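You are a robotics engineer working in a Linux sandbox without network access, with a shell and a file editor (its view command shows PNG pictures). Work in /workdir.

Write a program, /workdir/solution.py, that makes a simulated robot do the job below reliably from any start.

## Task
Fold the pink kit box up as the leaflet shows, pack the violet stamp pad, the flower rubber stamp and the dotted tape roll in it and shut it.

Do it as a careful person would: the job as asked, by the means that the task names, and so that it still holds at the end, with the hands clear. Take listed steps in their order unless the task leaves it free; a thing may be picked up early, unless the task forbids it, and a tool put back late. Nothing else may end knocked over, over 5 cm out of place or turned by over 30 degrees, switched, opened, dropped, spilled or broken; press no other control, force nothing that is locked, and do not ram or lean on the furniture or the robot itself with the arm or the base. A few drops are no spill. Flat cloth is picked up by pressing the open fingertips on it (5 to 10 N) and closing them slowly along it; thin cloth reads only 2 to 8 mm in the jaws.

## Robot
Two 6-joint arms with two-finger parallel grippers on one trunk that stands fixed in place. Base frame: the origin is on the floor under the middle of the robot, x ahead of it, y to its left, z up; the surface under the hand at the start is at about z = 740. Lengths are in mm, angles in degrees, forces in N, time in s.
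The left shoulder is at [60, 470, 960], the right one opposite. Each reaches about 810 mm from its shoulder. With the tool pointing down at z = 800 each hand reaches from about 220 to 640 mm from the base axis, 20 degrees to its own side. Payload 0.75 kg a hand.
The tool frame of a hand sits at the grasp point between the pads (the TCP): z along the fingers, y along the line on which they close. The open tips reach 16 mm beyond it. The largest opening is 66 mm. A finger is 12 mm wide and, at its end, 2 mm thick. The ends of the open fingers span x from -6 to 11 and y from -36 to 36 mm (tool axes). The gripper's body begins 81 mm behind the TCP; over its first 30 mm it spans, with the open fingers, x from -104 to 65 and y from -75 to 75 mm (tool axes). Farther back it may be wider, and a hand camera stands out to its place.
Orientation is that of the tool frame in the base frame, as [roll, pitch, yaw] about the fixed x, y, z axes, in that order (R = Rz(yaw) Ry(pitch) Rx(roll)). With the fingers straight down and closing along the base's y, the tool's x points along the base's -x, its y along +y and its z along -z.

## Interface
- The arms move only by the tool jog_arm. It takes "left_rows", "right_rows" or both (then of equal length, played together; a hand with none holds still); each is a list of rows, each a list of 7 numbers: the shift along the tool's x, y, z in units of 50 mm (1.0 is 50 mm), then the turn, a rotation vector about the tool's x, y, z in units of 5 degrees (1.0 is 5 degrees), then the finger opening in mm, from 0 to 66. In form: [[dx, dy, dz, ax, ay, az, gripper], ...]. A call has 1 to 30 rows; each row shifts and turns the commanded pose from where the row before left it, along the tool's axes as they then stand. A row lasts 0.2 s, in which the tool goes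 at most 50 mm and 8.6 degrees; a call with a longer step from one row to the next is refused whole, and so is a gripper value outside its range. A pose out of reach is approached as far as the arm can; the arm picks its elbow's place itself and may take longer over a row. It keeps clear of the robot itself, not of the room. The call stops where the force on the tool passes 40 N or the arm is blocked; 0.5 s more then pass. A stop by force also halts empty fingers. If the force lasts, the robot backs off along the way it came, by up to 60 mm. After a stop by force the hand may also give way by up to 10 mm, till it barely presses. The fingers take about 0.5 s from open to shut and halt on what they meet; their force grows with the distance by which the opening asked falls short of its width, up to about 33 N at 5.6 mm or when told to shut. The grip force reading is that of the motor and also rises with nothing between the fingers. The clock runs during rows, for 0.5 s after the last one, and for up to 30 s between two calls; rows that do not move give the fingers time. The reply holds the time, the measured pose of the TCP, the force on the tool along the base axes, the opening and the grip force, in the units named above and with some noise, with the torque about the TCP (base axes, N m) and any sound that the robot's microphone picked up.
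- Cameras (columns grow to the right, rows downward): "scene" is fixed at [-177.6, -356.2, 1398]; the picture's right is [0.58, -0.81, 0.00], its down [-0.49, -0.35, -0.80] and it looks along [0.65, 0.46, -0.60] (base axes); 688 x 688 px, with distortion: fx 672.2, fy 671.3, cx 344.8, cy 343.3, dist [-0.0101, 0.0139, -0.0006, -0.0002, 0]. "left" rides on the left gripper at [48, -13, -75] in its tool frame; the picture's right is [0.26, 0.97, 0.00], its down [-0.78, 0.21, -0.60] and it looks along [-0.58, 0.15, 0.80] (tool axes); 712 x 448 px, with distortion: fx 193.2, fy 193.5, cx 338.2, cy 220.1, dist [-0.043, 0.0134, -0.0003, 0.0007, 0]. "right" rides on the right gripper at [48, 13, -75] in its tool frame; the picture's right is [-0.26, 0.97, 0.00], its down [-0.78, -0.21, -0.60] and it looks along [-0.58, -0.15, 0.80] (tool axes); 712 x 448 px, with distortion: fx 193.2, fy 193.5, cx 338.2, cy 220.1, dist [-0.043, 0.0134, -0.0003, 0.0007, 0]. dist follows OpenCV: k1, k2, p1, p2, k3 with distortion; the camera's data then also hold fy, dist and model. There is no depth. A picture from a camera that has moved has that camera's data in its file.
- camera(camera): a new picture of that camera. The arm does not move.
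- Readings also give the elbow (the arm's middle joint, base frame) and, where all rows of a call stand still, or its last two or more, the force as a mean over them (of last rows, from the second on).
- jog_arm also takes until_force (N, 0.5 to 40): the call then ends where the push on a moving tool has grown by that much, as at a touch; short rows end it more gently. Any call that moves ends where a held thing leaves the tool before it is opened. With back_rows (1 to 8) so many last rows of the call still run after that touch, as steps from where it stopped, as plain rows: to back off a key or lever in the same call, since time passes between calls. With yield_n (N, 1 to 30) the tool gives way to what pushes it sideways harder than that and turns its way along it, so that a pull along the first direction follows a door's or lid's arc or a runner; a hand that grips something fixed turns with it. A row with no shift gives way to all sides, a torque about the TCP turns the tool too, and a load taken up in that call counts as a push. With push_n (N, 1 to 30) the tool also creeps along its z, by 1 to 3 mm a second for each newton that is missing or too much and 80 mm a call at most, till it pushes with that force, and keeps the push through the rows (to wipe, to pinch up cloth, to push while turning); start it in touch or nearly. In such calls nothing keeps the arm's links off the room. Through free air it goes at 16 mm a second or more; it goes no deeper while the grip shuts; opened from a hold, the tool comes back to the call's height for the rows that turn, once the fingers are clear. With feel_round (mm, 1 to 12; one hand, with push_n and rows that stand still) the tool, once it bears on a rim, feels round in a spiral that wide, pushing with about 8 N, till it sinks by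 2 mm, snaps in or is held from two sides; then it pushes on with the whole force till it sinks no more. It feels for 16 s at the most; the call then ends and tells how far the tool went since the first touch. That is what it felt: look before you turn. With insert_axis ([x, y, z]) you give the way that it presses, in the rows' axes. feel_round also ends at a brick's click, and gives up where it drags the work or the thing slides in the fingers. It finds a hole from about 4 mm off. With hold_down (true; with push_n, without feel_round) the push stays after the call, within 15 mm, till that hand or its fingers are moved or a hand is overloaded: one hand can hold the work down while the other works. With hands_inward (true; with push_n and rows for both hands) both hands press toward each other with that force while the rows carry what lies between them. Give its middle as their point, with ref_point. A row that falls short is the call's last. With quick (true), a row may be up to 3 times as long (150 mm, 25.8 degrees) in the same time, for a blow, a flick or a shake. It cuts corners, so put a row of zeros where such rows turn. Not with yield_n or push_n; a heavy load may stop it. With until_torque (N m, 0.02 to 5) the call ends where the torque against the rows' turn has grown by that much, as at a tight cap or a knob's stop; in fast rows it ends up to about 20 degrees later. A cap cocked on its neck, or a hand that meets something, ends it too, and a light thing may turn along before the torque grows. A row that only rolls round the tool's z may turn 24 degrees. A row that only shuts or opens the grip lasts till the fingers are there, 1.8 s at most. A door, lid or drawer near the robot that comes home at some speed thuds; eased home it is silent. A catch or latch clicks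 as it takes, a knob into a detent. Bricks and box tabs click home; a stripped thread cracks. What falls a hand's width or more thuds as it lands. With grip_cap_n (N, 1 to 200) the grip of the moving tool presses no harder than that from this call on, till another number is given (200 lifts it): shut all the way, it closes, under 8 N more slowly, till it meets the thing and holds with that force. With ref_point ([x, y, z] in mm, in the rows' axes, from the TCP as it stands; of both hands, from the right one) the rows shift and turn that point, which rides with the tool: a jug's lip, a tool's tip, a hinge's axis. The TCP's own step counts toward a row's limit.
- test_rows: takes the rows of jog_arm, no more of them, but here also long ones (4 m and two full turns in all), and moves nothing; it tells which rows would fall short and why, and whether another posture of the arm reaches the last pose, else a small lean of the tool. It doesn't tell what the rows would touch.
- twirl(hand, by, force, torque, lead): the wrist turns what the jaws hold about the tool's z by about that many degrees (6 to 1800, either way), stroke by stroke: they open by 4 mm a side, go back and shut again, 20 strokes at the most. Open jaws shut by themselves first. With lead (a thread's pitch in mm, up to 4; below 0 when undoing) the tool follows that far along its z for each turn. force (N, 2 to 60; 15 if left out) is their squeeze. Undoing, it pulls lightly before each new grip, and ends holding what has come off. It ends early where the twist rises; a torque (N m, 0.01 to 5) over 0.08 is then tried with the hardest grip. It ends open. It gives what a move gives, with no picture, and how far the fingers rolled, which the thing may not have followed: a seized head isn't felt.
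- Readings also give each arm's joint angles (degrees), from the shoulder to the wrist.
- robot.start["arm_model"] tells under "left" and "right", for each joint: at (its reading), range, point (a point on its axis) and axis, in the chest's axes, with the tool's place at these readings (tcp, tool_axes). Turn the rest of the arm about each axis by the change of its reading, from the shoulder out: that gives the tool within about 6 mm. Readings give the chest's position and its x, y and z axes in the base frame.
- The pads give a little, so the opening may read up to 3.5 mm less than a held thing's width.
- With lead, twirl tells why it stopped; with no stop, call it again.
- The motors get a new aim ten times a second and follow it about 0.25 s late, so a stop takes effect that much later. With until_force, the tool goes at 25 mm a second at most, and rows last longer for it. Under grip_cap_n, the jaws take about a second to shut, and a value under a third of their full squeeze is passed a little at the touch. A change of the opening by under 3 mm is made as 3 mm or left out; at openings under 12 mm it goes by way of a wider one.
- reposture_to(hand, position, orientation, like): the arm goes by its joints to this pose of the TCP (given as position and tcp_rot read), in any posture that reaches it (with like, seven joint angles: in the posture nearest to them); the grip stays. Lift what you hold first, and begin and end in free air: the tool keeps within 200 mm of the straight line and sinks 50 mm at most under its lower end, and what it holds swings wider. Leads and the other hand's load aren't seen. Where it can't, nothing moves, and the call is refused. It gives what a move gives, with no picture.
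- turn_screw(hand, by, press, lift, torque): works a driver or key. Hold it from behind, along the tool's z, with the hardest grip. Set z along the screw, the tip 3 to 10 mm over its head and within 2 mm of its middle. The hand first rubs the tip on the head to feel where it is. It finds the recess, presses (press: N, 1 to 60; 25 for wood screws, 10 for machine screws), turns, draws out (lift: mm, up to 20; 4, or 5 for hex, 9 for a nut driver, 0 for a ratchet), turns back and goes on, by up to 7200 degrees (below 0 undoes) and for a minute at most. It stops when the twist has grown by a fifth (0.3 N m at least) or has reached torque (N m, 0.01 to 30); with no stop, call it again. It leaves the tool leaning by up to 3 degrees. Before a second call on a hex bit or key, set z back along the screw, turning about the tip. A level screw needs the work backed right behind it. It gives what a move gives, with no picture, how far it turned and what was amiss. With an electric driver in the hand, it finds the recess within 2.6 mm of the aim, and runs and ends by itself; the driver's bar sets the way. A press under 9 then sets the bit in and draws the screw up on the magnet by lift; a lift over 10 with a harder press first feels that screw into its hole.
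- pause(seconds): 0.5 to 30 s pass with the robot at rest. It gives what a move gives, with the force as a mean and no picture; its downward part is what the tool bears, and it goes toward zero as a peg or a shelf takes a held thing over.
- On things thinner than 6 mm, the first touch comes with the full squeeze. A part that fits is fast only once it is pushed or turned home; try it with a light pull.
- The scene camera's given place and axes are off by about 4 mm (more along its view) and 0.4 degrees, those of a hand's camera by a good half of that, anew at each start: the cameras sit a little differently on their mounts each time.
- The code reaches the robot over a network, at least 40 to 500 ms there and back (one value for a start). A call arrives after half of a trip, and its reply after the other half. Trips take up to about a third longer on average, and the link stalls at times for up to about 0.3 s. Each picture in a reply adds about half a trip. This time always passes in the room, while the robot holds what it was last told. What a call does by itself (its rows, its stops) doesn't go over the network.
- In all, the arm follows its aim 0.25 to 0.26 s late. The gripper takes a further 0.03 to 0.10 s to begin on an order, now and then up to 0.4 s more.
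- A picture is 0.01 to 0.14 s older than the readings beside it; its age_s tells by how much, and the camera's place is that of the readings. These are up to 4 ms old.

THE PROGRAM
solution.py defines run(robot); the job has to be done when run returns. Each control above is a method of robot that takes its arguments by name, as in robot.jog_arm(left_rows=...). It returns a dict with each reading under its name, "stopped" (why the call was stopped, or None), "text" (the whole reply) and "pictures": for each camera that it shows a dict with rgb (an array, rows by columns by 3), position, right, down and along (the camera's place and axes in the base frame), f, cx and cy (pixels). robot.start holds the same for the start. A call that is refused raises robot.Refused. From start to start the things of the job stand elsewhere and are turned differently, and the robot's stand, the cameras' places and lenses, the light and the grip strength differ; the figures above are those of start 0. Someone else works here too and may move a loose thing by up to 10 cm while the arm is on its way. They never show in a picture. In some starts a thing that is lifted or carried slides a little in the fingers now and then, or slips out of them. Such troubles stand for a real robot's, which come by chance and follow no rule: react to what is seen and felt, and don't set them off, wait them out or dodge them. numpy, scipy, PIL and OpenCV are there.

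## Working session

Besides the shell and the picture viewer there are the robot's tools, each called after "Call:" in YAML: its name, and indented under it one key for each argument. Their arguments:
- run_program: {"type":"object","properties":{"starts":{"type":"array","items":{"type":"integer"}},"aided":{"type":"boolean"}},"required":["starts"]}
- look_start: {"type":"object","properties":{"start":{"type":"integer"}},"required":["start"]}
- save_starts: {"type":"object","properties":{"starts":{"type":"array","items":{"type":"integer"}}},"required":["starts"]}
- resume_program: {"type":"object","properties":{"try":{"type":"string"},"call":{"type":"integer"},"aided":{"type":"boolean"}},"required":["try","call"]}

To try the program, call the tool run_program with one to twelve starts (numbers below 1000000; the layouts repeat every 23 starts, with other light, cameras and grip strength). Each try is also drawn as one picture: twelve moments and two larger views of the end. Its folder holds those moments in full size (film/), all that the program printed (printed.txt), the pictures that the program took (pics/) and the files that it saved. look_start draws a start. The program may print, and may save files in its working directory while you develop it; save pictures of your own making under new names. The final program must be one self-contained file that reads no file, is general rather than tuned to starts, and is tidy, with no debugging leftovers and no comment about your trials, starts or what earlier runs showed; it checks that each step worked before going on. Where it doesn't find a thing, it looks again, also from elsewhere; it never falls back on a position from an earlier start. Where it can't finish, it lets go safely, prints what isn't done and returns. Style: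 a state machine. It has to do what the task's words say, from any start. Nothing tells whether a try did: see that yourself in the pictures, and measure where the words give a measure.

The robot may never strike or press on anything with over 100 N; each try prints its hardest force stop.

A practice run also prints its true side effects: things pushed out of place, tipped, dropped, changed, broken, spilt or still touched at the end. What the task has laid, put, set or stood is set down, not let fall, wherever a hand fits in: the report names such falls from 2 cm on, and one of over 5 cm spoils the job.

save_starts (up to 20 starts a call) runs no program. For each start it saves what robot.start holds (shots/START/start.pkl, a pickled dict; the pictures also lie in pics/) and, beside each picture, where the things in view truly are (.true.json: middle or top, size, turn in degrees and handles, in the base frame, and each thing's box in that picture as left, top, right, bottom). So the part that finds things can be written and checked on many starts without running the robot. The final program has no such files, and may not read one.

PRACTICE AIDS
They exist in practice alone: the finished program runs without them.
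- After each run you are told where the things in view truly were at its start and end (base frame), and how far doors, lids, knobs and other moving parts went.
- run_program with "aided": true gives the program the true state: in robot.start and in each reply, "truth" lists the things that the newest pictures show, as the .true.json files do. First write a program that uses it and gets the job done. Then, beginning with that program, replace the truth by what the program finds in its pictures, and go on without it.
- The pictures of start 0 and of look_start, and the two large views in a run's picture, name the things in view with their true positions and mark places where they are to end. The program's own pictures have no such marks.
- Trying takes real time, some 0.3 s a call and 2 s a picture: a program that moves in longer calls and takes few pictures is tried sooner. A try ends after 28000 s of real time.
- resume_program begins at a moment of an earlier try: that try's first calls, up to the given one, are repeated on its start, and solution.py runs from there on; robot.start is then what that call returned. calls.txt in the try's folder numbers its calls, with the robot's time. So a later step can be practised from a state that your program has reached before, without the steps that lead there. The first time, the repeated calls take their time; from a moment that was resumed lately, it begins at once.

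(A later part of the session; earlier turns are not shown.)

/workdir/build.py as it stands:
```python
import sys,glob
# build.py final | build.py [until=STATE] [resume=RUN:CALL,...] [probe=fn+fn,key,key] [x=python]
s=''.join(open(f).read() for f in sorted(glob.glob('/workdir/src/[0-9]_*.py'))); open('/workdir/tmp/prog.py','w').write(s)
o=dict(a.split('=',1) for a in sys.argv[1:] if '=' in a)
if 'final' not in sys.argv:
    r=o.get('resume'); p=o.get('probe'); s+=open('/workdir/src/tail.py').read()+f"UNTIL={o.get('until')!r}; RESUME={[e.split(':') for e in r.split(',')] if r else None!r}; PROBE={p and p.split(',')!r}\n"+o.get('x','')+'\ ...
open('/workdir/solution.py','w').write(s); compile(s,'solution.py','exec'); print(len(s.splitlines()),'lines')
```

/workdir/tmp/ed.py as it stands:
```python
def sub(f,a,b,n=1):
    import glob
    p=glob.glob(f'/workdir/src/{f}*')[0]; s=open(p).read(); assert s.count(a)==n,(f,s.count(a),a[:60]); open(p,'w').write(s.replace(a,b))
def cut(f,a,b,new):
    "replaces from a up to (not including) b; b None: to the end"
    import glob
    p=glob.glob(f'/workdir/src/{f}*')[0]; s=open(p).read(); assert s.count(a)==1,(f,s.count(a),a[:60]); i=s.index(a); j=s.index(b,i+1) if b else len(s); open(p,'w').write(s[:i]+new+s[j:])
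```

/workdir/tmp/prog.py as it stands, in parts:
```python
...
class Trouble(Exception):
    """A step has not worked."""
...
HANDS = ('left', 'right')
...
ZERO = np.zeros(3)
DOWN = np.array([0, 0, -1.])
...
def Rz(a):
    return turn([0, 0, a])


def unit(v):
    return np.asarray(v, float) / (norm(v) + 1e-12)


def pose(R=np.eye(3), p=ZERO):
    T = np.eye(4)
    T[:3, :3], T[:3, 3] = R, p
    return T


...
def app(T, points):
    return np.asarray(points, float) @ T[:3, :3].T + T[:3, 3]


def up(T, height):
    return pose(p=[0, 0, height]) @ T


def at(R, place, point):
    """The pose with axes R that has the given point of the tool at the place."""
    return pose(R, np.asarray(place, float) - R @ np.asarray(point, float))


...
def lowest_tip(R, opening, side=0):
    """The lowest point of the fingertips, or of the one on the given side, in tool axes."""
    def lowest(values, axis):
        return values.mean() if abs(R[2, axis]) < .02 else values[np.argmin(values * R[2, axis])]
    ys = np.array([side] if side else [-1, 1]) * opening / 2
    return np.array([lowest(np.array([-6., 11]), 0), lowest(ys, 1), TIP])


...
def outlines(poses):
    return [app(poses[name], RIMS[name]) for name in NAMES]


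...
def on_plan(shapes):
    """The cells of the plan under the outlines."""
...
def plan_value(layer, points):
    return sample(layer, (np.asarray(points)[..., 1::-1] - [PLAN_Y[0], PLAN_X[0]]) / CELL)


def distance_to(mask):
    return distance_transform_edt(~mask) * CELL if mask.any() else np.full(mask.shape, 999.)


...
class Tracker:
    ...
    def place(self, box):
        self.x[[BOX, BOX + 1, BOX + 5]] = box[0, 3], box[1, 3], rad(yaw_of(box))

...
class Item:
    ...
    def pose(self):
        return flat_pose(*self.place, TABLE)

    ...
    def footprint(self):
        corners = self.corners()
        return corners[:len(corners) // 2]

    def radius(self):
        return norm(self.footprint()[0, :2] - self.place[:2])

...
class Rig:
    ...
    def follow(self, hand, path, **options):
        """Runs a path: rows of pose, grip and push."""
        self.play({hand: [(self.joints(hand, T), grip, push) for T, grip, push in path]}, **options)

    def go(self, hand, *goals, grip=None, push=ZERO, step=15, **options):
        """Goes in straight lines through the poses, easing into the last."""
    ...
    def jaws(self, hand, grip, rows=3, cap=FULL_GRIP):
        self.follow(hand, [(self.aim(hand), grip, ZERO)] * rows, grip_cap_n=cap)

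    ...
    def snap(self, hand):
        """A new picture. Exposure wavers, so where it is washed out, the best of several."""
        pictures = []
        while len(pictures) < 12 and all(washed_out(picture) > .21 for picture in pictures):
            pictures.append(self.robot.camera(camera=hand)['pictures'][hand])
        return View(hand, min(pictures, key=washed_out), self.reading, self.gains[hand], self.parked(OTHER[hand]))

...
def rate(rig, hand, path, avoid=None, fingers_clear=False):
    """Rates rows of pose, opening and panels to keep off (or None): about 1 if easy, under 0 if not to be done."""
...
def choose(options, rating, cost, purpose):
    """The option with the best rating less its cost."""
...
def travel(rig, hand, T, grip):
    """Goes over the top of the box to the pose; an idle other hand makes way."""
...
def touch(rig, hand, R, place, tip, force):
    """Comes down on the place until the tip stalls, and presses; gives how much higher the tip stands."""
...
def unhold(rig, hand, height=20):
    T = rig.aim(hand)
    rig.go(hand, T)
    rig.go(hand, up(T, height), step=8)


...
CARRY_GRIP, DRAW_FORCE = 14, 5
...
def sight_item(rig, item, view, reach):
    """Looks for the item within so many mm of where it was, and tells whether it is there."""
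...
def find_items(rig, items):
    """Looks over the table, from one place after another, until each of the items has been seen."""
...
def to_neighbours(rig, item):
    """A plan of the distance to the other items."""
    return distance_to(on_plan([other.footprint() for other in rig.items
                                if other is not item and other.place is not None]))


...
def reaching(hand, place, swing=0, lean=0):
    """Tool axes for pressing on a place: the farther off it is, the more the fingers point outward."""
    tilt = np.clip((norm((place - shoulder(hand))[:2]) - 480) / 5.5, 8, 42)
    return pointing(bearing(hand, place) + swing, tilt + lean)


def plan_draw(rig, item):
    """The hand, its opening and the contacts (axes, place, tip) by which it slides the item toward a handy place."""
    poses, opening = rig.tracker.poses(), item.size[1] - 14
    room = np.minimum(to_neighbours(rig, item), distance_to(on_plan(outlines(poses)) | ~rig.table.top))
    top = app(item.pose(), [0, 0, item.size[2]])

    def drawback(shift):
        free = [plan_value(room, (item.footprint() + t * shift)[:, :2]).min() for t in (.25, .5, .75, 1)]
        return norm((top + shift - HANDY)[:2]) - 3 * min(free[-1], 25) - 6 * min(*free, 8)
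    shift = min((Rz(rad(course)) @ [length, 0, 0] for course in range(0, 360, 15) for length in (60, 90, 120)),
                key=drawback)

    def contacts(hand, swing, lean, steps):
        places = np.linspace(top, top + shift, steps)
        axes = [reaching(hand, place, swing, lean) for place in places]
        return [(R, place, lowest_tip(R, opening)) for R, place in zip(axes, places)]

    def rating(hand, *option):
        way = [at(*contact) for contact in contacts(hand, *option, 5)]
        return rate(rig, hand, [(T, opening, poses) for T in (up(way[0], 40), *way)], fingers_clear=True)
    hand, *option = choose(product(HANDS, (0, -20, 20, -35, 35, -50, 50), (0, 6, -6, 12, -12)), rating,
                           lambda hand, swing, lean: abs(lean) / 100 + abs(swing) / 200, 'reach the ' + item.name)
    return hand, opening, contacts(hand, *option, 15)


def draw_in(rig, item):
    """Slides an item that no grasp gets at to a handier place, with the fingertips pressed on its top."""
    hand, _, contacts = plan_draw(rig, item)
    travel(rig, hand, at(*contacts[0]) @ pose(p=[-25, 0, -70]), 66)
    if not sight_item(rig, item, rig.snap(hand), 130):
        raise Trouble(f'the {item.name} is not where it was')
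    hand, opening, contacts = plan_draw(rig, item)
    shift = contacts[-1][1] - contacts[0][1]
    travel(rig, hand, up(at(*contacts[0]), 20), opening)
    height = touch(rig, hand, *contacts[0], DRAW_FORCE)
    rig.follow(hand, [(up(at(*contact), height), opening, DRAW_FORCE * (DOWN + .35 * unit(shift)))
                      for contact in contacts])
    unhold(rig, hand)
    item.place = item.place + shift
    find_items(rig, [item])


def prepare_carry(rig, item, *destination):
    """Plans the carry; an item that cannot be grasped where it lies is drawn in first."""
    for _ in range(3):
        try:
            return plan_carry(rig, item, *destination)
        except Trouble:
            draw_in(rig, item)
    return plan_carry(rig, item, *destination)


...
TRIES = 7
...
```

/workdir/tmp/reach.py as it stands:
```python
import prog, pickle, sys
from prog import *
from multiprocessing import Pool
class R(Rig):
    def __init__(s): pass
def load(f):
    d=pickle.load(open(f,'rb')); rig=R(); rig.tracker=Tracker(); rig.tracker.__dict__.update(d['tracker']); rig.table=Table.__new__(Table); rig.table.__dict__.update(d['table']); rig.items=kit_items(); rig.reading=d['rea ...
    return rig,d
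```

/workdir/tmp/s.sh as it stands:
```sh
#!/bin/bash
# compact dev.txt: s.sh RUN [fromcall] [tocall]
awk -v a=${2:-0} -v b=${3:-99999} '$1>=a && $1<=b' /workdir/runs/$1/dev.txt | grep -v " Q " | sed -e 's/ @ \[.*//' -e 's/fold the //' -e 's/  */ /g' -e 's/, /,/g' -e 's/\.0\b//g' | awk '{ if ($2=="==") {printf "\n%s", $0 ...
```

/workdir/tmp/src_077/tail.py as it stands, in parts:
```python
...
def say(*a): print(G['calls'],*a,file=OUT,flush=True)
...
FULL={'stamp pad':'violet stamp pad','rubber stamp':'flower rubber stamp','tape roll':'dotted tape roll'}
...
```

Call:
run_program:
  starts: [1013,1030,1023]
  aided: true

```text
start 1013: the program ran to its end; ended at 182 s after 99 calls; force stops 0; side effects: none; picture: runs/078_start1013/film.png
truly, at the start (base frame, mm): pink kit box middle [416.0, 83.0, 741.0], turned 1.0 degrees; violet stamp pad middle [397.0, -254.0, 748.0], turned 99.0 degrees; pink kit box inside top [416.0, 84.0, 743.0], turned 1.0 degrees; flower rubber stamp middle [592.0, -123.0, 749.0], turned -104.0 degrees; dotted tape roll middle [618.0, -196.0, 749.0], turned 80.0 degrees; pink kit box left side middle [300.0, 80.0, 741.0], turned to 0.0 degrees (shut 90.0, open 0.0); pink kit box left front ear middle [303.0, -18.0, 741.0], turned to -0.0 degrees (shut 90.0, open 0.0); pink kit box front wall middle [419.0, -14.0, 741.0], turned to -0.0 degrees (shut 90.0, open 0.0); pink kit box left back ear middle [298.0, 175.0, 741.0], turned to 0.0 degrees (shut 90.0, open 0.0); pink kit box wall top middle [420.0, -42.0, 741.0], turned to -0.0 degrees (shut 90.0, open 0.0); pink kit box back wall middle [414.0, 179.0, 741.0], turned to -0.0 degrees (shut 90.0, open 0.0); pink kit box inner wall middle [420.0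, -69.0, 741.0], turned to -0.0 degrees (shut 90.0, open 0.0); pink kit box right side middle [533.0, 85.0, 741.0], turned to 0.0 degrees (shut 90.0, open 0.0); pink kit box right front ear middle [535.0, -12.0, 741.0], turned to -0.0 degrees (shut 90.0, open 0.0); pink kit box left lid wing middle [306.0, 270.0, 741.0], turned to 0.0 degrees (shut 90.0, open 0.0); pink kit box lid middle [412.0, 270.0, 741.0], turned to -0.0 degrees (shut 90.0, open 0.0)
truly, at the end (base frame, mm): pink kit box middle [416.0, 83.0, 741.0], turned 1.0 degrees; violet stamp pad middle [513.0, -251.0, 748.0], turned 92.0 degrees; pink kit box inside top [416.0, 84.0, 743.0], turned 1.0 degrees; flower rubber stamp middle [578.0, -136.0, 749.0], turned -101.0 degrees; dotted tape roll middle [588.0, -225.0, 749.0], turned 78.0 degrees; pink kit box lid flap middle [410.0, 356.0, 741.0], turned to 0.0 degrees (shut 90.0, open 0.0); pink kit box left lid wing middle [306.0, 270.0, 741.0], turned to 0.0 degrees (shut 90.0, open 0.0); red swatch pad middle [345.0, 580.0, 752.0], turned -90.0 degrees; spine bar middle [401.0, 580.0, 751.0], turned -90.0 degrees; pink kit box lid middle [412.0, 270.0, 741.0], turned to -0.0 degrees (shut 90.0, open 0.0); pink kit box left back ear middle [298.0, 175.0, 741.0], turned to 0.0 degrees (shut 90.0, open 0.0); purple swatch pad middle [469.0, 580.0, 752.0], turned -90.0 degrees; slatted paper rest middle [460.0, 580.0, 744.0], turned -90.0 degrees; pink kit box back wall middle [414.0, 179.0, 741.0], turned to -0.0 degrees (shut 90.0, open 0.0); spacing quad middle [293.0, -679.0, 749.0], turned -90.0 degrees; pink kit box right lid wing middle [517.0, 275.0, 741.0], turned to 0.0 degrees (shut 90.0, open 0.0)
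truly, parts that move: pink kit box left side turns from 90 (shut) to 0 (open) degrees: 0 at the start, 0 to 0 on the way, 0 at the end; pink kit box left front ear turns from 90 (shut) to 0 (open) degrees: -0 at the start, -0 to -0 on the way, -0 at the end; pink kit box front wall turns from 90 (shut) to 0 (open) degrees: -0 at the start, -0 to -0 on the way, -0 at the end; pink kit box left back ear turns from 90 (shut) to 0 (open) degrees: 0 at the start, 0 to 0 on the way, 0 at the end; pink kit box wall top turns from 90 (shut) to 0 (open) degrees: -0 at the start, -0 to -0 on the way, -0 at the end; pink kit box back wall turns from 90 (shut) to 0 (open) degrees: -0 at the start, -0 to -0 on the way, -0 at the end; pink kit box inner wall turns from 90 (shut) to 0 (open) degrees: -0 at the start, -0 to -0 on the way, -0 at the end; pink kit box right side turns from 90 (shut) to 0 (open) degrees: 0 at the start, 0 to 0 on the way, 0 at the end
The box is folded, packed and shut.

start 1030: the program ran to its end; ended at 238 s after 148 calls; force stops 0; side effects: none; picture: runs/078_start1030/film.png
truly, at the start (base frame, mm): pink kit box middle [484.0, 82.0, 741.0], turned -4.0 degrees; violet stamp pad middle [595.0, -175.0, 748.0], turned 34.0 degrees; pink kit box inside top [484.0, 84.0, 743.0], turned -4.0 degrees; flower rubber stamp middle [465.0, -237.0, 749.0], turned 149.0 degrees; dotted tape roll middle [504.0, -157.0, 749.0], turned 160.0 degrees; pink kit box left side middle [368.0, 90.0, 741.0], turned to 0.0 degrees (shut 90.0, open 0.0); pink kit box left back ear middle [375.0, 186.0, 741.0], turned to 0.0 degrees (shut 90.0, open 0.0); pink kit box left front ear middle [361.0, -7.0, 741.0], turned to -0.0 degrees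 (shut 90.0, open 0.0); pink kit box inner wall middle [473.0, -69.0, 741.0], turned to -0.0 degrees (shut 90.0, open 0.0); pink kit box back wall middle [491.0, 178.0, 741.0], turned to -0.0 degrees (shut 90.0, open 0.0); pink kit box left lid wing middle [392.0, 279.0, 741.0], turned to 0.0 degrees (shut 90.0, open 0.0); pink kit box wall top middle [475.0, -42.0, 741.0], turned to -0.0 degrees (shut 90.0, open 0.0); pink kit box front wall middle [477.0, -14.0, 741.0], turned to -0.0 degrees (shut 90.0, open 0.0); pink kit box lid middle [497.0, 269.0, 741.0], turned to -0.0 degrees (shut 90.0, open 0.0); pink kit box right side middle [600.0, 74.0, 741.0], turned to 0.0 degrees (shut 90.0, open 0.0); pink kit box right back ear middle [606.0, 169.0, 741.0], turned to 0.0 degrees (shut 90.0, open 0.0)
truly, at the end (base frame, mm): pink kit box middle [484.0, 82.0, 741.0], turned -4.0 degrees; violet stamp pad middle [540.0, -273.0, 748.0], turned 31.0 degrees; pink kit box inside top [484.0, 84.0, 743.0], turned -4.0 degrees; flower rubber stamp middle [498.0, -197.0, 749.0], turned 141.0 degrees; dotted tape roll middle [599.0, -179.0, 749.0], turned 143.0 degrees; pink kit box left lid wing middle [392.0, 279.0, 741.0], turned to 0.0 degrees (shut 90.0, open 0.0); pink kit box lid flap middle [503.0, 355.0, 741.0], turned to 0.0 degrees (shut 90.0, open 0.0); poster letter h middle [265.0, -629.0, 752.0], turned -90.0 degrees; spacing quad middle [343.0, -629.0, 749.0], turned -90.0 degrees; pink kit box left back ear middle [375.0, 186.0, 741.0], turned to 0.0 degrees (shut 90.0, open 0.0); red swatch pad middle [395.0, 630.0, 752.0], turned -90.0 degrees; pink kit box lid middle [497.0, 269.0, 741.0], turned to -0.0 degrees (shut 90.0, open 0.0); spine bar middle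 [451.0, 630.0, 751.0], turned -90.0 degrees; pink kit box back wall middle [491.0, 178.0, 741.0], turned to -0.0 degrees (shut 90.0, open 0.0); purple swatch pad middle [519.0, 630.0, 752.0], turned -90.0 degrees; slatted paper rest middle [510.0, 630.0, 744.0], turned -90.0 degrees
truly, parts that move: pink kit box left side turns from 90 (shut) to 0 (open) degrees: 0 at the start, 0 to 0 on the way, 0 at the end; pink kit box left back ear turns from 90 (shut) to 0 (open) degrees: 0 at the start, 0 to 0 on the way, 0 at the end; pink kit box left front ear turns from 90 (shut) to 0 (open) degrees: -0 at the start, -0 to -0 on the way, -0 at the end; pink kit box inner wall turns from 90 (shut) to 0 (open) degrees: -0 at the start, -0 to -0 on the way, -0 at the end; pink kit box back wall turns from 90 (shut) to 0 (open) degrees: -0 at the start, -0 to -0 on the way, -0 at the end; pink kit box left lid wing turns from 90 (shut) to 0 (open) degrees: 0 at the start, 0 to 0 on the way, 0 at the end; pink kit box wall top turns from 90 (shut) to 0 (open) degrees: -0 at the start, -0 to -0 on the way, -0 at the end; pink kit box front wall turns from 90 (shut) to 0 (open) degrees: -0 at the start, -0 to -0 on the way, -0 at the end
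The box is folded, packed and shut.

start 1023: the program ran to its end; ended at 177 s after 97 calls; force stops 0; side effects: none; picture: runs/078_start1023/film.png
truly, at the start (base frame, mm): pink kit box middle [479.0, 168.0, 741.0], turned -19.0 degrees; violet stamp pad middle [498.0, -130.0, 748.0], turned -95.0 degrees; pink kit box inside top [480.0, 170.0, 743.0], turned -19.0 degrees; flower rubber stamp middle [318.0, -84.0, 749.0], turned -134.0 degrees; dotted tape roll middle [600.0, -32.0, 749.0], turned 99.0 degrees; pink kit box left side middle [369.0, 205.0, 741.0], turned to 0.0 degrees (shut 90.0, open 0.0); pink kit box left back ear middle [400.0, 296.0, 741.0], turned to 0.0 degrees (shut 90.0, open 0.0); pink kit box left front ear middle [338.0, 113.0, 741.0], turned to -0.0 degrees (shut 90.0, open 0.0); pink kit box back wall middle [510.0, 259.0, 741.0], turned to -0.0 degrees (shut 90.0, open 0.0); pink kit box front wall middle [448.0, 77.0, 741.0], turned to -0.0 degrees (shut 90.0, open 0.0); pink kit box inner wall middle [431.0, 25.0, 741.0], turned to 0.0 degrees (shut 90.0, open 0.0); pink kit box left lid wing middle [440.0, 382.0, 741.0], turned to 0.0 degrees (shut 90.0, open 0.0); pink kit box wall top middle [439.0, 50.0, 741.0], turned to -0.0 degrees (shut 90.0, open 0.0); pink kit box lid middle [539.0, 346.0, 741.0], turned to 0.0 degrees (shut 90.0, open 0.0); pink kit box right side middle [589.0, 131.0, 741.0], turned to 0.0 degrees (shut 90.0, open 0.0); pink kit box right back ear middle [620.0, 222.0, 741.0], turned to 0.0 degrees (shut 90.0, open 0.0)
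truly, at the end (base frame, mm): pink kit box middle [479.0, 168.0, 741.0], turned -19.0 degrees; violet stamp pad middle [530.0, -249.0, 748.0], turned -108.0 degrees; pink kit box inside top [480.0, 170.0, 743.0], turned -19.0 degrees; flower rubber stamp middle [359.0, -106.0, 749.0], turned -140.0 degrees; dotted tape roll middle [561.0, -128.0, 749.0], turned 116.0 degrees; pink kit box left lid wing middle [440.0, 382.0, 741.0], turned to 0.0 degrees (shut 90.0, open 0.0); pink kit box left back ear middle [400.0, 296.0, 741.0], turned to 0.0 degrees (shut 90.0, open 0.0); red swatch pad middle [345.0, 580.0, 752.0], turned -90.0 degrees; spine bar middle [401.0, 580.0, 751.0], turned -90.0 degrees; pink kit box left side middle [369.0, 205.0, 741.0], turned to 0.0 degrees (shut 90.0, open 0.0); purple swatch pad middle [469.0, 580.0, 752.0], turned -90.0 degrees; slatted paper rest middle [460.0, 580.0, 744.0], turned -90.0 degrees; pink kit box lid middle [539.0, 346.0, 741.0], turned to 0.0 degrees (shut 90.0, open 0.0); pink kit box back wall middle [510.0, 259.0, 741.0], turned to -0.0 degrees (shut 90.0, open 0.0); spacing quad middle [293.0, -679.0, 749.0], turned -90.0 degrees; poster letter h middle [215.0, -679.0, 752.0], turned -90.0 degrees
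truly, parts that move: pink kit box left side turns from 90 (shut) to 0 (open) degrees: 0 at the start, 0 to 0 on the way, 0 at the end; pink kit box left back ear turns from 90 (shut) to 0 (open) degrees: 0 at the start, 0 to 0 on the way, 0 at the end; pink kit box left front ear turns from 90 (shut) to 0 (open) degrees: -0 at the start, -0 to -0 on the way, -0 at the end; pink kit box back wall turns from 90 (shut) to 0 (open) degrees: -0 at the start, -0 to -0 on the way, -0 at the end; pink kit box front wall turns from 90 (shut) to 0 (open) degrees: -0 at the start, -0 to -0 on the way, -0 at the end; pink kit box inner wall turns from 90 (shut) to 0 (open) degrees: 0 at the start, 0 to 0 on the way, 0 at the end; pink kit box left lid wing turns from 90 (shut) to 0 (open) degrees: 0 at the start, 0 to 0 on the way, 0 at the end; pink kit box wall top turns from 90 (shut) to 0 (open) degrees: -0 at the start, -0 to -0 on the way, -0 at the end
The box is folded, packed and shut.
```

```bash
cd /workdir && python3 build.py final; grep -h "DRAW\|TROUBLE\|tight" runs/078_*/dev.txt | cut -c1-220
```

```text
2096 lines
61 DRAW tape roll right [ 610. -194.    0.] [618.0, -196.0, 749.0] goal [ 558. -224.  758.] now [ 578. -224.    0.] ([588.0, -225.0, 749.0], 0)
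78 DRAW rubber stamp right [ 582. -122.  165.] [592.0, -123.0, 749.0] goal [ 497. -207.  759.] now [ 569. -134.  171.] ([578.0, -136.0, 749.0], 0)
97 DRAW stamp pad right [ 386. -253.   99.] [397.0, -254.0, 748.0] goal [ 506. -253.  757.] now [ 502. -250.   92.] ([513.0, -251.0, 748.0], 0)
63 DRAW tape roll right [592. -32.   0.] [600.0, -32.0, 749.0] goal [ 561. -148.  758.] now [ 553. -128.    0.] ([561.0, -128.0, 749.0], 0)
79 DRAW stamp pad right [ 491. -131.   85.] [498.0, -130.0, 748.0] goal [ 522. -247.  757.] now [ 522. -250.   73.] ([530.0, -249.0, 748.0], 0)
95 DRAW rubber stamp right [310. -86. 137.] [318.0, -84.0, 749.0] goal [ 414. -147.  759.] now [ 350. -108.  130.] ([359.0, -106.0, 749.0], 0)
58 DRAW stamp pad right [ 593. -172.  215.] [595.0, -175.0, 748.0] goal [ 548. -250.  757.] now [ 547. -254.  210.] ([549.0, -255.0, 748.0], 0)
75 DRAW tape roll right [ 502. -156.    0.] [504.0, -157.0, 749.0] goal [ 560. -171.  758.] now [ 554. -164.    0.] ([556.0, -166.0, 749.0], 0)
88 TROUBLE trial: a fingertip found nothing to press on @ ['draw_in', 'touch']
112 DRAW tape roll right [ 554. -164.    0.] [556.0, -166.0, 749.0] goal [ 606. -194.  758.] now [ 596. -176.    0.] ([599.0, -179.0, 749.0], 0)
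130 DRAW stamp pad right [ 547. -253.   30.] [549.0, -255.0, 748.0] goal [ 495. -223.  757.] now [ 496. -222.  215.] ([498.0, -223.0, 748.0], 0)
147 DRAW rubber stamp right [ 462. -163.  151.] [465.0, -164.0, 749.0] goal [ 566. -223.  759.] now [ 496. -194.  142.] ([498.0, -197.0, 749.0], 0)
```

```bash
cd /workdir/tmp && cat > e.py <<'E'
from ed import *
cut('5','def plan_draw','def prepare_carry','''def plan_draw(rig, item):
    """The hand, its opening and the contacts (axes, place, tip) by which it slides the item toward a handy place.
    The fingertips go beside an item that fits between them whichever way it lies, else on its top."""
    opening, height = (66, 7) if item.radius() < 31 else (item.size[1] - 14, item.size[2])
    start, poses = app(item.pose(), [0, 0, height]), rig.tracker.poses()
    room = np.minimum(to_neighbours(rig, item), distance_to(on_plan(outlines(poses)) | ~rig.table.top))

    def drawback(shift):
        free = [plan_value(room, (item.footprint() + t * shift)[:, :2]).min() for t in (.25, .5, .75, 1)]
        return norm((start + shift - HANDY)[:2]) - 3 * min(free[-1], 25) - 6 * min(*free, 8)
    shift = min((Rz(rad(course)) @ [length, 0, 0] for course in range(0, 360, 15) for length in (60, 90, 120)),
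                key=drawback)

    def contacts(hand, swing, lean, steps):
        places = np.linspace(start, start + shift, steps)
        axes = [reaching(hand, place, swing, lean) for place in places]
        return [(R, place, lowest_tip(R, opening)) for R, place in zip(axes, places)]

    def rating(hand, *option):
        way = [at(*contact) for contact in contacts(hand, *option, 5)]
        return rate(rig, hand, [(T, opening, poses) for T in (up(way[0], 40), *way)], fingers_clear=True)
    hand, *option = choose(product(HANDS, (0, -20, 20, -35, 35, -50, 50), (0, 6, -6, 12, -12)), rating,
                           lambda hand, swing, lean: abs(lean) / 100 + abs(swing) / 200, 'reach the ' + item.name)
    return hand, opening, contacts(hand, *option, 15)


def draw_in(rig, item):
    """Slides an item that cannot be picked up where it lies to a handier place."""
    hand, _, contacts = plan_draw(rig, item)
    travel(rig, hand, at(*contacts[0]) @ pose(p=[-25, 0, -70]), 66)
    if not sight_item(rig, item, rig.snap(hand), 130):
        raise Trouble(f'the {item.name} is not where it was')
    hand, opening, contacts = plan_draw(rig, item)
    way, shift = [at(*contact) for contact in contacts], contacts[-1][1] - contacts[0][1]
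    travel(rig, hand, up(way[0], 28), opening)
    if opening > item.size[1]:
        rig.go(hand, way[0], step=6)
        rig.jaws(hand, 0, rows=7, cap=CARRY_GRIP)
        rig.follow(hand, [(up(T, 4), 0, ZERO) for T in way])
        rig.jaws(hand, opening)
    else:
        height = touch(rig, hand, *contacts[0], DRAW_FORCE)
        rig.follow(hand, [(up(T, height), opening, DRAW_FORCE * (DOWN + .35 * unit(shift))) for T in way])
    unhold(rig, hand)
    item.place = item.place + shift
    find_items(rig, [item])


''')
E
python3 e.py && cd .. && python3 build.py final && cd tmp && python3 reach2.py /workdir/runs/076_start45/m701.pkl; cd ..; cat > tmp/x1.py <<'E'
def trial(rig):
    global HANDY
    find_items(rig,rig.items)
    for item in sorted(rig.items[1:],key=lambda i:-i.place[0]):
      for H in (700,-130,0),(500,-260,0):
        HANDY=np.array(H); find_items(rig,[item]); a=item.place.copy(); t0=G['truth'].get(FULL[item.name]); h,o,c=plan_draw(rig,item)
        draw_in(rig,item); t=G['truth'].get(FULL[item.name])
        say('DRAW',item.name,h,np.round(a),t0 and t0['centre'],'goal',np.round(c[-1][1]),'now',np.round(item.place),t and (t['centre'],t['tilt']))
STATES={'survey':STATES['survey'],'trial':(trial,)}; TRIES=2
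E
python3 build.py "x=$(cat tmp/x1.py)"
```

```text
2102 lines
y [-320, -290, -260, -230, -200, -170, -140, -110, -80, -50, -20, 10, 40, 70, 100]
500  # # # # # 1 . . . . . . . . .  |  # # # # # # . . . . . . . . .  |  # # # # # # . . . . . . . . .  |
530  # # # # # # # # 1 1 2 2 2 - -  |  # # # # # # # # # # # - - - -  |  # # # # # # # # # # # - - - -  |
560  # # # # # # 1 1 1 1 2 1 1 - -  |  # # # # # # # # # # 1 1 - - -  |  # # # # # # # # # # # 1 - - -  |
590  # # # # 1 1 1 1 1 1 2 2 - - -  |  # # # # # # # # # 1 1 1 - # -  |  # # # # # # # # # # 1 1 - - -  |
620  # # # 1 1 1 1 1 1 2 2 - - . .  |  # # # # # # # # 1 1 1 - - - -  |  # # # # # # # # # 1 1 - - - -  |
650  # 1 1 1 1 1 1 1 2 2 - . - . .  |  # # # # # # # 1 1 - - - . . .  |  # # # # # # # # 1 - - - . . .  |
680  # 1 1 1 1 1 1 2 - - - . . . .  |  # # # # # 1 1 1 - - - - . . .  |  # # # # # # 1 1 - - - - . . .  |
710  . 1 1 1 1 1 2 - - - - . . . .  |  # # 1 1 1 1 - - - - - - . . .  |  # # # 1 1 1 - - - - - - . . .  |
740  . 2 1 2 - - - - - - - - . . .  |  1 1 1 1 - - - - - - - - . . .  |  1 1 1 1 - - - - - - - - . . .  |
2230 lines
```

Call:
run_program:
  starts: [1034,1027]
  aided: true

```text
start 1034: the program ran to its end; ended at 212 s after 112 calls; force stops 0; side effects: none; picture: runs/079_start1034/film.png
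truly, at the start (base frame, mm): pink kit box middle [467.0, 149.0, 741.0], turned -20.0 degrees; violet stamp pad middle [423.0, -130.0, 748.0], turned -103.0 degrees; pink kit box inside top [467.0, 150.0, 743.0], turned -20.0 degrees; flower rubber stamp middle [558.0, -77.0, 749.0], turned 12.0 degrees; dotted tape roll middle [518.0, -209.0, 749.0], turned -138.0 degrees; pink kit box left front ear middle [325.0, 97.0, 741.0], turned to -0.0 degrees (shut 90.0, open 0.0); pink kit box left side middle [357.0, 188.0, 741.0], turned to 0.0 degrees (shut 90.0, open 0.0); pink kit box front wall middle [434.0, 58.0, 741.0], turned to -0.0 degrees (shut 90.0, open 0.0); pink kit box inner wall middle [415.0, 6.0, 741.0], turned to 0.0 degrees (shut 90.0, open 0.0); pink kit box wall top middle [425.0, 32.0, 741.0], turned to -0.0 degrees (shut 90.0, open 0.0); pink kit box left back ear middle [390.0, 278.0, 741.0], turned to 0.0 degrees (shut 90.0, open 0.0); pink kit box back wall middle [499.0, 239.0, 741.0], turned to -0.0 degrees (shut 90.0, open 0.0); pink kit box right front ear middle [543.0, 18.0, 741.0], turned to -0.0 degrees (shut 90.0, open 0.0); pink kit box left lid wing middle [432.0, 364.0, 741.0], turned to 0.0 degrees (shut 90.0, open 0.0); pink kit box right side middle [576.0, 109.0, 741.0], turned to 0.0 degrees (shut 90.0, open 0.0); pink kit box lid middle [530.0, 325.0, 741.0], turned to 0.0 degrees (shut 90.0, open 0.0)
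truly, at the end (base frame, mm): pink kit box middle [467.0, 149.0, 741.0], turned -20.0 degrees; violet stamp pad middle [423.0, -130.0, 748.0], turned -103.0 degrees; pink kit box inside top [467.0, 150.0, 743.0], turned -20.0 degrees; flower rubber stamp middle [612.0, -194.0, 749.0], turned -22.0 degrees; dotted tape roll middle [499.0, -186.0, 749.0], turned -133.0 degrees; pink kit box left lid wing middle [432.0, 364.0, 741.0], turned to 0.0 degrees (shut 90.0, open 0.0); poster letter h middle [265.0, -579.0, 752.0], turned -90.0 degrees; pink kit box left back ear middle [390.0, 278.0, 741.0], turned to 0.0 degrees (shut 90.0, open 0.0); spacing quad middle [343.0, -579.0, 749.0], turned -90.0 degrees; pink kit box left side middle [357.0, 188.0, 741.0], turned to 0.0 degrees (shut 90.0, open 0.0); pink kit box lid middle [530.0, 325.0, 741.0], turned to 0.0 degrees (shut 90.0, open 0.0); poster letter n middle [421.0, -645.0, 752.0], turned -90.0 degrees; pink kit box back wall middle [499.0, 239.0, 741.0], turned to -0.0 degrees (shut 90.0, open 0.0); pink kit box lid flap middle [560.0, 406.0, 741.0], turned to 0.0 degrees (shut 90.0, open 0.0); red swatch pad middle [395.0, 680.0, 752.0], turned -90.0 degrees; spine bar middle [451.0, 680.0, 751.0], turned -90.0 degrees
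truly, parts that move: pink kit box left front ear turns from 90 (shut) to 0 (open) degrees: -0 at the start, -0 to -0 on the way, -0 at the end; pink kit box left side turns from 90 (shut) to 0 (open) degrees: 0 at the start, 0 to 0 on the way, 0 at the end; pink kit box front wall turns from 90 (shut) to 0 (open) degrees: -0 at the start, -0 to -0 on the way, -0 at the end; pink kit box inner wall turns from 90 (shut) to 0 (open) degrees: 0 at the start, 0 to 0 on the way, 0 at the end; pink kit box wall top turns from 90 (shut) to 0 (open) degrees: -0 at the start, -0 to -0 on the way, -0 at the end; pink kit box left back ear turns from 90 (shut) to 0 (open) degrees: 0 at the start, 0 to 0 on the way, 0 at the end; pink kit box back wall turns from 90 (shut) to 0 (open) degrees: -0 at the start, -0 to -0 on the way, -0 at the end; pink kit box right front ear turns from 90 (shut) to 0 (open) degrees: -0 at the start, -0 to -0 on the way, -0 at the end
The box is folded, packed and shut.

start 1027: the program ran to its end; ended at 210 s after 113 calls; force stops 0; side effects: none; picture: runs/079_start1027/film.png
truly, at the start (base frame, mm): pink kit box middle [465.0, 154.0, 741.0], turned 1.0 degrees; violet stamp pad middle [375.0, -139.0, 748.0], turned -142.0 degrees; pink kit box inside top [465.0, 155.0, 743.0], turned 1.0 degrees; flower rubber stamp middle [532.0, -223.0, 749.0], turned -42.0 degrees; dotted tape roll middle [605.0, -101.0, 749.0], turned -45.0 degrees; pink kit box left side middle [349.0, 152.0, 741.0], turned to 0.0 degrees (shut 90.0, open 0.0); pink kit box left front ear middle [350.0, 54.0, 741.0], turned to -0.0 degrees (shut 90.0, open 0.0); pink kit box front wall middle [466.0, 58.0, 741.0], turned to -0.0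 degrees (shut 90.0, open 0.0); pink kit box left back ear middle [347.0, 247.0, 741.0], turned to 0.0 degrees (shut 90.0, open 0.0); pink kit box wall top middle [467.0, 30.0, 741.0], turned to -0.0 degrees (shut 90.0, open 0.0); pink kit box inner wall middle [467.0, 2.0, 741.0], turned to -0.0 degrees (shut 90.0, open 0.0); pink kit box back wall middle [463.0, 250.0, 741.0], turned to -0.0 degrees (shut 90.0, open 0.0); pink kit box left lid wing middle [356.0, 342.0, 741.0], turned to 0.0 degrees (shut 90.0, open 0.0); pink kit box right side middle [581.0, 156.0, 741.0], turned to 0.0 degrees (shut 90.0, open 0.0); pink kit box right front ear middle [582.0, 58.0, 741.0], turned to -0.0 degrees (shut 90.0, open 0.0); pink kit box lid middle [461.0, 341.0, 741.0], turned to -0.0 degrees (shut 90.0, open 0.0)
truly, at the end (base frame, mm): pink kit box middle [465.0, 154.0, 741.0], turned 1.0 degrees; violet stamp pad middle [375.0, -139.0, 748.0], turned -142.0 degrees; pink kit box inside top [465.0, 155.0, 743.0], turned 1.0 degrees; flower rubber stamp middle [501.0, -211.0, 749.0], turned -60.0 degrees; dotted tape roll middle [599.0, -207.0, 749.0], turned -51.0 degrees; pink kit box left lid wing middle [356.0, 342.0, 741.0], turned to 0.0 degrees (shut 90.0, open 0.0); pink kit box left back ear middle [347.0, 247.0, 741.0], turned to 0.0 degrees (shut 90.0, open 0.0); pink kit box lid flap middle [460.0, 427.0, 741.0], turned to 0.0 degrees (shut 90.0, open 0.0); pink kit box lid middle [461.0, 341.0, 741.0], turned to -0.0 degrees (shut 90.0, open 0.0); poster letter h middle [265.0, -629.0, 752.0], turned -90.0 degrees; pink kit box back wall middle [463.0, 250.0, 741.0], turned to -0.0 degrees (shut 90.0, open 0.0); spacing quad middle [343.0, -629.0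, 749.0], turned -90.0 degrees; red swatch pad middle [395.0, 630.0, 752.0], turned -90.0 degrees; pink kit box left side middle [349.0, 152.0, 741.0], turned to 0.0 degrees (shut 90.0, open 0.0); spine bar middle [451.0, 630.0, 751.0], turned -90.0 degrees; pink kit box right lid wing middle [567.0, 346.0, 741.0], turned to 0.0 degrees (shut 90.0, open 0.0)
truly, parts that move: pink kit box left side turns from 90 (shut) to 0 (open) degrees: 0 at the start, 0 to 0 on the way, 0 at the end; pink kit box left front ear turns from 90 (shut) to 0 (open) degrees: -0 at the start, -0 to -0 on the way, -0 at the end; pink kit box front wall turns from 90 (shut) to 0 (open) degrees: -0 at the start, -0 to -0 on the way, -0 at the end; pink kit box left back ear turns from 90 (shut) to 0 (open) degrees: 0 at the start, 0 to 0 on the way, 0 at the end; pink kit box wall top turns from 90 (shut) to 0 (open) degrees: -0 at the start, -0 to -0 on the way, -0 at the end; pink kit box inner wall turns from 90 (shut) to 0 (open) degrees: -0 at the start, -0 to -0 on the way, -0 at the end; pink kit box back wall turns from 90 (shut) to 0 (open) degrees: -0 at the start, -0 to -0 on the way, -0 at the end; pink kit box left lid wing turns from 90 (shut) to 0 (open) degrees: 0 at the start, 0 to 0 on the way, 0 at the end
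The box is folded, packed and shut.
```

```bash
cd /workdir && python3 build.py final; grep -h "DRAW\|TROUBLE\|tight\|STOP\|heard" runs/079_*/dev.txt | cut -c1-220
```

```text
2102 lines
45  tight reach the tape roll ['right', '0', '6'] 0.21
45  tight reach the tape roll ['right', '0', '6'] 0.21
48  tight reach the tape roll ['right', '0', '6'] 0.23
60 DRAW tape roll right [608. -95.   0.] [605.0, -101.0, 749.0] goal [ 695. -119.  747.] now [ 689. -118.    0.] ([686.0, -125.0, 749.0], 0)
77 DRAW tape roll right [ 690. -118.    0.] [686.0, -125.0, 749.0] goal [ 605. -203.  747.] now [ 602. -202.    0.] ([599.0, -207.0, 749.0], 0)
94 DRAW rubber stamp right [ 534. -218.  138.] [532.0, -223.0, 749.0] goal [ 566. -103.  747.] now [ 570. -102.  126.] ([566.0, -108.0, 749.0], 0)
111 DRAW rubber stamp right [ 570. -102.  127.] [566.0, -108.0, 749.0] goal [ 510. -206.  747.] now [ 503. -209.  122.] ([501.0, -211.0, 749.0], 0)
59 DRAW rubber stamp right [551. -78. 103.] [558.0, -77.0, 749.0] goal [ 667. -109.  747.] now [ 660. -112.  118.] ([665.0, -113.0, 749.0], 0)
76 DRAW rubber stamp right [ 659. -112.  115.] [665.0, -113.0, 749.0] goal [ 574. -197.  747.] now [ 570. -198.  119.] ([577.0, -197.0, 749.0], 0)
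93 DRAW tape roll right [ 510. -211.    0.] [518.0, -209.0, 749.0] goal [ 595. -126.  747.] now [ 598. -126.    0.] ([603.0, -126.0, 749.0], 0)
110 DRAW tape roll right [ 597. -126.    0.] [603.0, -126.0, 749.0] goal [ 493. -186.  747.] now [ 490. -188.    0.] ([499.0, -186.0, 749.0], 0)
```

```bash
cd /workdir/tmp && cat > e.py <<'E'
from ed import *
sub('5','(66, 7) if','(66, 9) if')
sub('5','product(HANDS, (0, -20, 20, -35, 35, -50, 50), (0, 6, -6, 12, -12))','product(HANDS, range(-50, 51, 10), range(-12, 15, 2))')
E
python3 e.py && cd .. && python3 build.py final && cd tmp && time python3 reach2.py /workdir/runs/076_start45/m701.pkl; cd ..; python3 build.py
```

```text
2102 lines
y [-320, -290, -260, -230, -200, -170, -140, -110, -80, -50, -20, 10, 40, 70, 100]
500  # # # # # 1 . . . . . . . . .  |  # # # # # # . . . . . . . . .  |  # # # # # # . . . . . . . . .  |
530  # # # # # # # # 1 1 2 2 2 - -  |  # # # # # # # # # # # - - - -  |  # # # # # # # # # # # - - - -  |
560  # # # # # # 1 1 1 1 2 1 1 - -  |  # # # # # # # # # # 1 1 - - -  |  # # # # # # # # # # # 1 - - -  |
590  # # # # 1 1 1 1 1 1 2 2 - - -  |  # # # # # # # # # 1 1 1 - # -  |  # # # # # # # # # # 1 1 - - -  |
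620  # # # 1 1 1 1 1 1 2 2 - - . .  |  # # # # # # # # 1 1 1 - - - 2  |  # # # # # # # # # 1 1 - - - 2  |
650  # 1 1 1 1 1 1 1 2 2 - . - . .  |  # # # # # # # 1 1 1 - - . . .  |  # # # # # # # # 1 1 - - . . .  |
680  # 1 1 1 1 1 1 2 2 - - . . . .  |  # # # # # 1 1 1 - - - - . . .  |  # # # # # # 1 1 - - - - . . .  |
710  . 1 1 1 1 1 2 - - - - . . . .  |  # # 1 1 1 1 1 - - - - - . . .  |  # # # 1 1 1 1 - - - - - . . .  |
740  . 2 1 2 2 - - - - - - - . . .  |  1 1 1 1 - - - - - - - - . . .  |  1 1 1 1 - - - - - - - - . . .  |
2222 lines
real	1m7.480s
user	2m3.310s
sys	0m0.759s
```

Call:
run_program:
  starts: [116]
  aided: true

```text
start 116: the program ran to its end; ended at 1893 s after 775 calls; force stops 0; side effects: none; picture: runs/080_start116/film.png
truly, at the start (base frame, mm): pink kit box middle [416.0, 83.0, 741.0], turned 1.0 degrees; violet stamp pad middle [397.0, -254.0, 748.0], turned 99.0 degrees; pink kit box inside top [416.0, 84.0, 743.0], turned 1.0 degrees; flower rubber stamp middle [592.0, -123.0, 749.0], turned -104.0 degrees; dotted tape roll middle [618.0, -196.0, 749.0], turned 80.0 degrees; pink kit box left side middle [300.0, 80.0, 741.0], turned to 0.0 degrees (shut 90.0, open 0.0); pink kit box left back ear middle [298.0, 175.0, 741.0], turned to 0.0 degrees (shut 90.0, open 0.0); pink kit box inner wall middle [420.0, -69.0, 741.0], turned to -0.0 degrees (shut 90.0, open 0.0); pink kit box back wall middle [414.0, 179.0, 741.0], turned to -0.0 degrees (shut 90.0, open 0.0); pink kit box wall top middle [420.0, -42.0, 741.0], turned to -0.0 degrees (shut 90.0, open 0.0); pink kit box left front ear middle [303.0, -18.0, 741.0], turned to -0.0 degrees (shut 90.0, open 0.0); pink kit box front wall middle [419.0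, -14.0, 741.0], turned to -0.0 degrees (shut 90.0, open 0.0); pink kit box left lid wing middle [306.0, 270.0, 741.0], turned to 0.0 degrees (shut 90.0, open 0.0); pink kit box lid middle [412.0, 270.0, 741.0], turned to -0.0 degrees (shut 90.0, open 0.0); pink kit box right side middle [533.0, 85.0, 741.0], turned to 0.0 degrees (shut 90.0, open 0.0); pink kit box right back ear middle [530.0, 181.0, 741.0], turned to 0.0 degrees (shut 90.0, open 0.0)
truly, at the end (base frame, mm): pink kit box middle [394.0, -97.0, 741.0], turned -1.0 degrees; violet stamp pad middle [394.0, -90.0, 751.0], turned 89.0 degrees; pink kit box inside top [394.0, -95.0, 743.0], turned -1.0 degrees; flower rubber stamp middle [348.0, -91.0, 752.0], turned -1.0 degrees; red swatch pad middle [345.0, 580.0, 752.0], turned -90.0 degrees; spine bar middle [401.0, 580.0, 751.0], turned -90.0 degrees; pink kit box wall top middle [393.0, -165.0, 791.0], turned to 80.6 degrees (shut 90.0, open 0.0); pink kit box left front ear middle [330.0, -164.0, 766.0], turned to 89.6 degrees (shut 90.0, open 0.0); pink kit box front wall middle [393.0, -168.0, 766.0], turned to 89.5 degrees (shut 90.0, open 0.0); pink kit box inner wall middle [393.0, -161.0, 767.0], turned to 98.4 degrees (shut 90.0, open 0.0); pink kit box lid flap middle [393.0, -157.0, 764.0], turned to 84.5 degrees (shut 90.0, open 0.0); purple swatch pad middle [469.0, 580.0, 752.0], turned -90.0 degrees; slatted paper rest middle [460.0, 580.0, 744.0], turned -90.0 degrees; spacing quad middle [293.0, -679.0, 749.0], turned -90.0 degrees; poster letter h middle [215.0, -679.0, 752.0], turned -90.0 degrees; pink kit box left side middle [302.0, -95.0, 766.0], turned to 89.8 degrees (shut 90.0, open 0.0)
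truly, parts that move: pink kit box left side turns from 90 (shut) to 0 (open) degrees: 0 at the start, 0 to 135.7 on the way, 89.8 at the end; pink kit box left back ear turns from 90 (shut) to 0 (open) degrees: 0 at the start, -2.6 to 146.7 on the way, 89.4 at the end; pink kit box inner wall turns from 90 (shut) to 0 (open) degrees: -0 at the start, -0 to 107.8 on the way, 98.4 at the end; pink kit box back wall turns from 90 (shut) to 0 (open) degrees: -0 at the start, -0.8 to 90.5 on the way, 87.6 at the end; pink kit box wall top turns from 90 (shut) to 0 (open) degrees: -0 at the start, -0.1 to 98.3 on the way, 80.6 at the end; pink kit box left front ear turns from 90 (shut) to 0 (open) degrees: -0 at the start, -2.7 to 146.6 on the way, 89.6 at the end; pink kit box front wall turns from 90 (shut) to 0 (open) degrees: -0 at the start, -0.1 to 90.5 on the way, 89.5 at the end; pink kit box left lid wing turns from 90 (shut) to 0 (open) degrees: 0 at the start, 0 to 148.6 on the way, 88.7 at the end
The box is folded, packed and shut.
```

```bash
cd /workdir && python3 build.py final; W=600 tmp/s.sh 080_start116 | tail -5
```

```text
2102 lines
547 == left wing 1292 | [392,-76,-2] bw 44/43.9 l 0/0.5 | [393,-75,-1] lw 0/0.1 | [392,-74,-1] bw 45/43.4 l -5/-2.2 | [393,-74,-1] lw 92/88.9
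583 == right wing 1392 | [392,-75,-1] bw 45/43.4 l -5/-2.2 | [392,-70,-1] rw 4/0.1 | [394,-70,-1] bw 43/41 l -3/-1.8 | [394,-71,-1] rw 88/88.6
619 == flap 1496 | [394,-70,-1] bw 43/41 l -4/-1.8 | [393,-70,-1] f -0/-2.4 | [394,-72,0] bw 40/37.6 l -2/0.2 | [394,-71,0] f 72/70.5
655 == pack the items 1597 | [392,-73,-1] (395,-72,-1) |659 item? stamp pad 0.13 [ 532. -312. -3.] 17 ([532,-313,748],1,0) |675 moved stamp pad None [393. -71.] | [392,-74,-1] (395,-72,-1) |695 moved rubber stamp None [339. -70.] | [392,-73,-1] (395,-72,-1) |717 moved tape roll None [445. -72.] | [392,-73,-1] (395,-73,-1) |721 item? tape roll 0.37 [442. -70. 0.] 18 ([444,-70,752],49,0)
721 == shut the lid 1744 | [390,-75,-1] l -2/0.2 bw 38/37.6 | [390,-98,-1] l 94/95.2 bw 86/87.6 |772 fit right 0.57 | [392,-99,-1] l 92/95.2
```

```bash
cd /workdir && python3 build.py final && cmp solution.py tmp/prog.py && ls -d runs/08* && ls runs/080_start116/m*.pkl && sed -n '/^def reaching/,/^def move_item/p' src/5_move.py
```

```text
2102 lines
runs/080_start116
runs/080_start116/m0.pkl
runs/080_start116/m145.pkl
runs/080_start116/m230.pkl
runs/080_start116/m287.pkl
runs/080_start116/m315.pkl
runs/080_start116/m373.pkl
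runs/080_start116/m40.pkl
runs/080_start116/m400.pkl
runs/080_start116/m462.pkl
runs/080_start116/m547.pkl
runs/080_start116/m583.pkl
runs/080_start116/m619.pkl
runs/080_start116/m655.pkl
runs/080_start116/m721.pkl
runs/080_start116/m86.pkl
def reaching(hand, place, swing=0, lean=0):
    """Tool axes for pressing on a place: the farther off it is, the more the fingers point outward."""
    tilt = np.clip((norm((place - shoulder(hand))[:2]) - 480) / 5.5, 8, 42)
    return pointing(bearing(hand, place) + swing, tilt + lean)


def plan_draw(rig, item):
    """The hand, its opening and the contacts (axes, place, tip) by which it slides the item toward a handy place.
    The fingertips go beside an item that fits between them whichever way it lies, else on its top."""
    opening, height = (66, 9) if item.radius() < 31 else (item.size[1] - 14, item.size[2])
    start, poses = app(item.pose(), [0, 0, height]), rig.tracker.poses()
    room = np.minimum(to_neighbours(rig, item), distance_to(on_plan(outlines(poses)) | ~rig.table.top))

    def drawback(shift):
        free = [plan_value(room, (item.footprint() + t * shift)[:, :2]).min() for t in (.25, .5, .75, 1)]
        return norm((start + shift - HANDY)[:2]) - 3 * min(free[-1], 25) - 6 * min(*free, 8)
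    shift = min((Rz(rad(course)) @ [length, 0, 0] for course in range(0, 360, 15) for length in (60, 90, 120)),
                key=drawback)

    def contacts(hand, swing, lean, steps):
        places = np.linspace(start, start + shift, steps)
        axes = [reaching(hand, place, swing, lean) for place in places]
        return [(R, place, lowest_tip(R, opening)) for R, place in zip(axes, places)]

    def rating(hand, *option):
        way = [at(*contact) for contact in contacts(hand, *option, 5)]
        return rate(rig, hand, [(T, opening, poses) for T in (up(way[0], 40), *way)], fingers_clear=True)
    hand, *option = choose(product(HANDS, range(-50, 51, 10), range(-12, 15, 2)), rating,
                           lambda hand, swing, lean: abs(lean) / 100 + abs(swing) / 200, 'reach the ' + item.name)
    return hand, opening, contacts(hand, *option, 15)


def draw_in(rig, item):
    """Slides an item that cannot be picked up where it lies to a handier place."""
    hand, _, contacts = plan_draw(rig, item)
    travel(rig, hand, at(*contacts[0]) @ pose(p=[-25, 0, -70]), 66)
    if not sight_item(rig, item, rig.snap(hand), 130):
        raise Trouble(f'the {item.name} is not where it was')
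    hand, opening, contacts = plan_draw(rig, item)
    way, shift = [at(*contact) for contact in contacts], contacts[-1][1] - contacts[0][1]
    travel(rig, hand, up(way[0], 28), opening)
    if opening > item.size[1]:
        rig.go(hand, way[0], step=6)
        rig.jaws(hand, 0, rows=7, cap=CARRY_GRIP)
        rig.follow(hand, [(up(T, 4), 0, ZERO) for T in way])
        rig.jaws(hand, opening)
    else:
        height = touch(rig, hand, *contacts[0], DRAW_FORCE)
        rig.follow(hand, [(up(T, height), opening, DRAW_FORCE * (DOWN + .35 * unit(shift))) for T in way])
    unhold(rig, hand)
    item.place = item.place + shift
    find_items(rig, [item])


def prepare_carry(rig, item, *destination):
    """Plans the carry; an item that cannot be grasped where it lies is drawn in first."""
    for _ in range(3):
        try:
            return plan_carry(rig, item, *destination)
        except Trouble:
            draw_in(rig, item)
    return plan_carry(rig, item, *destination)


def move_item(rig, item, goal, yaws, height):
```

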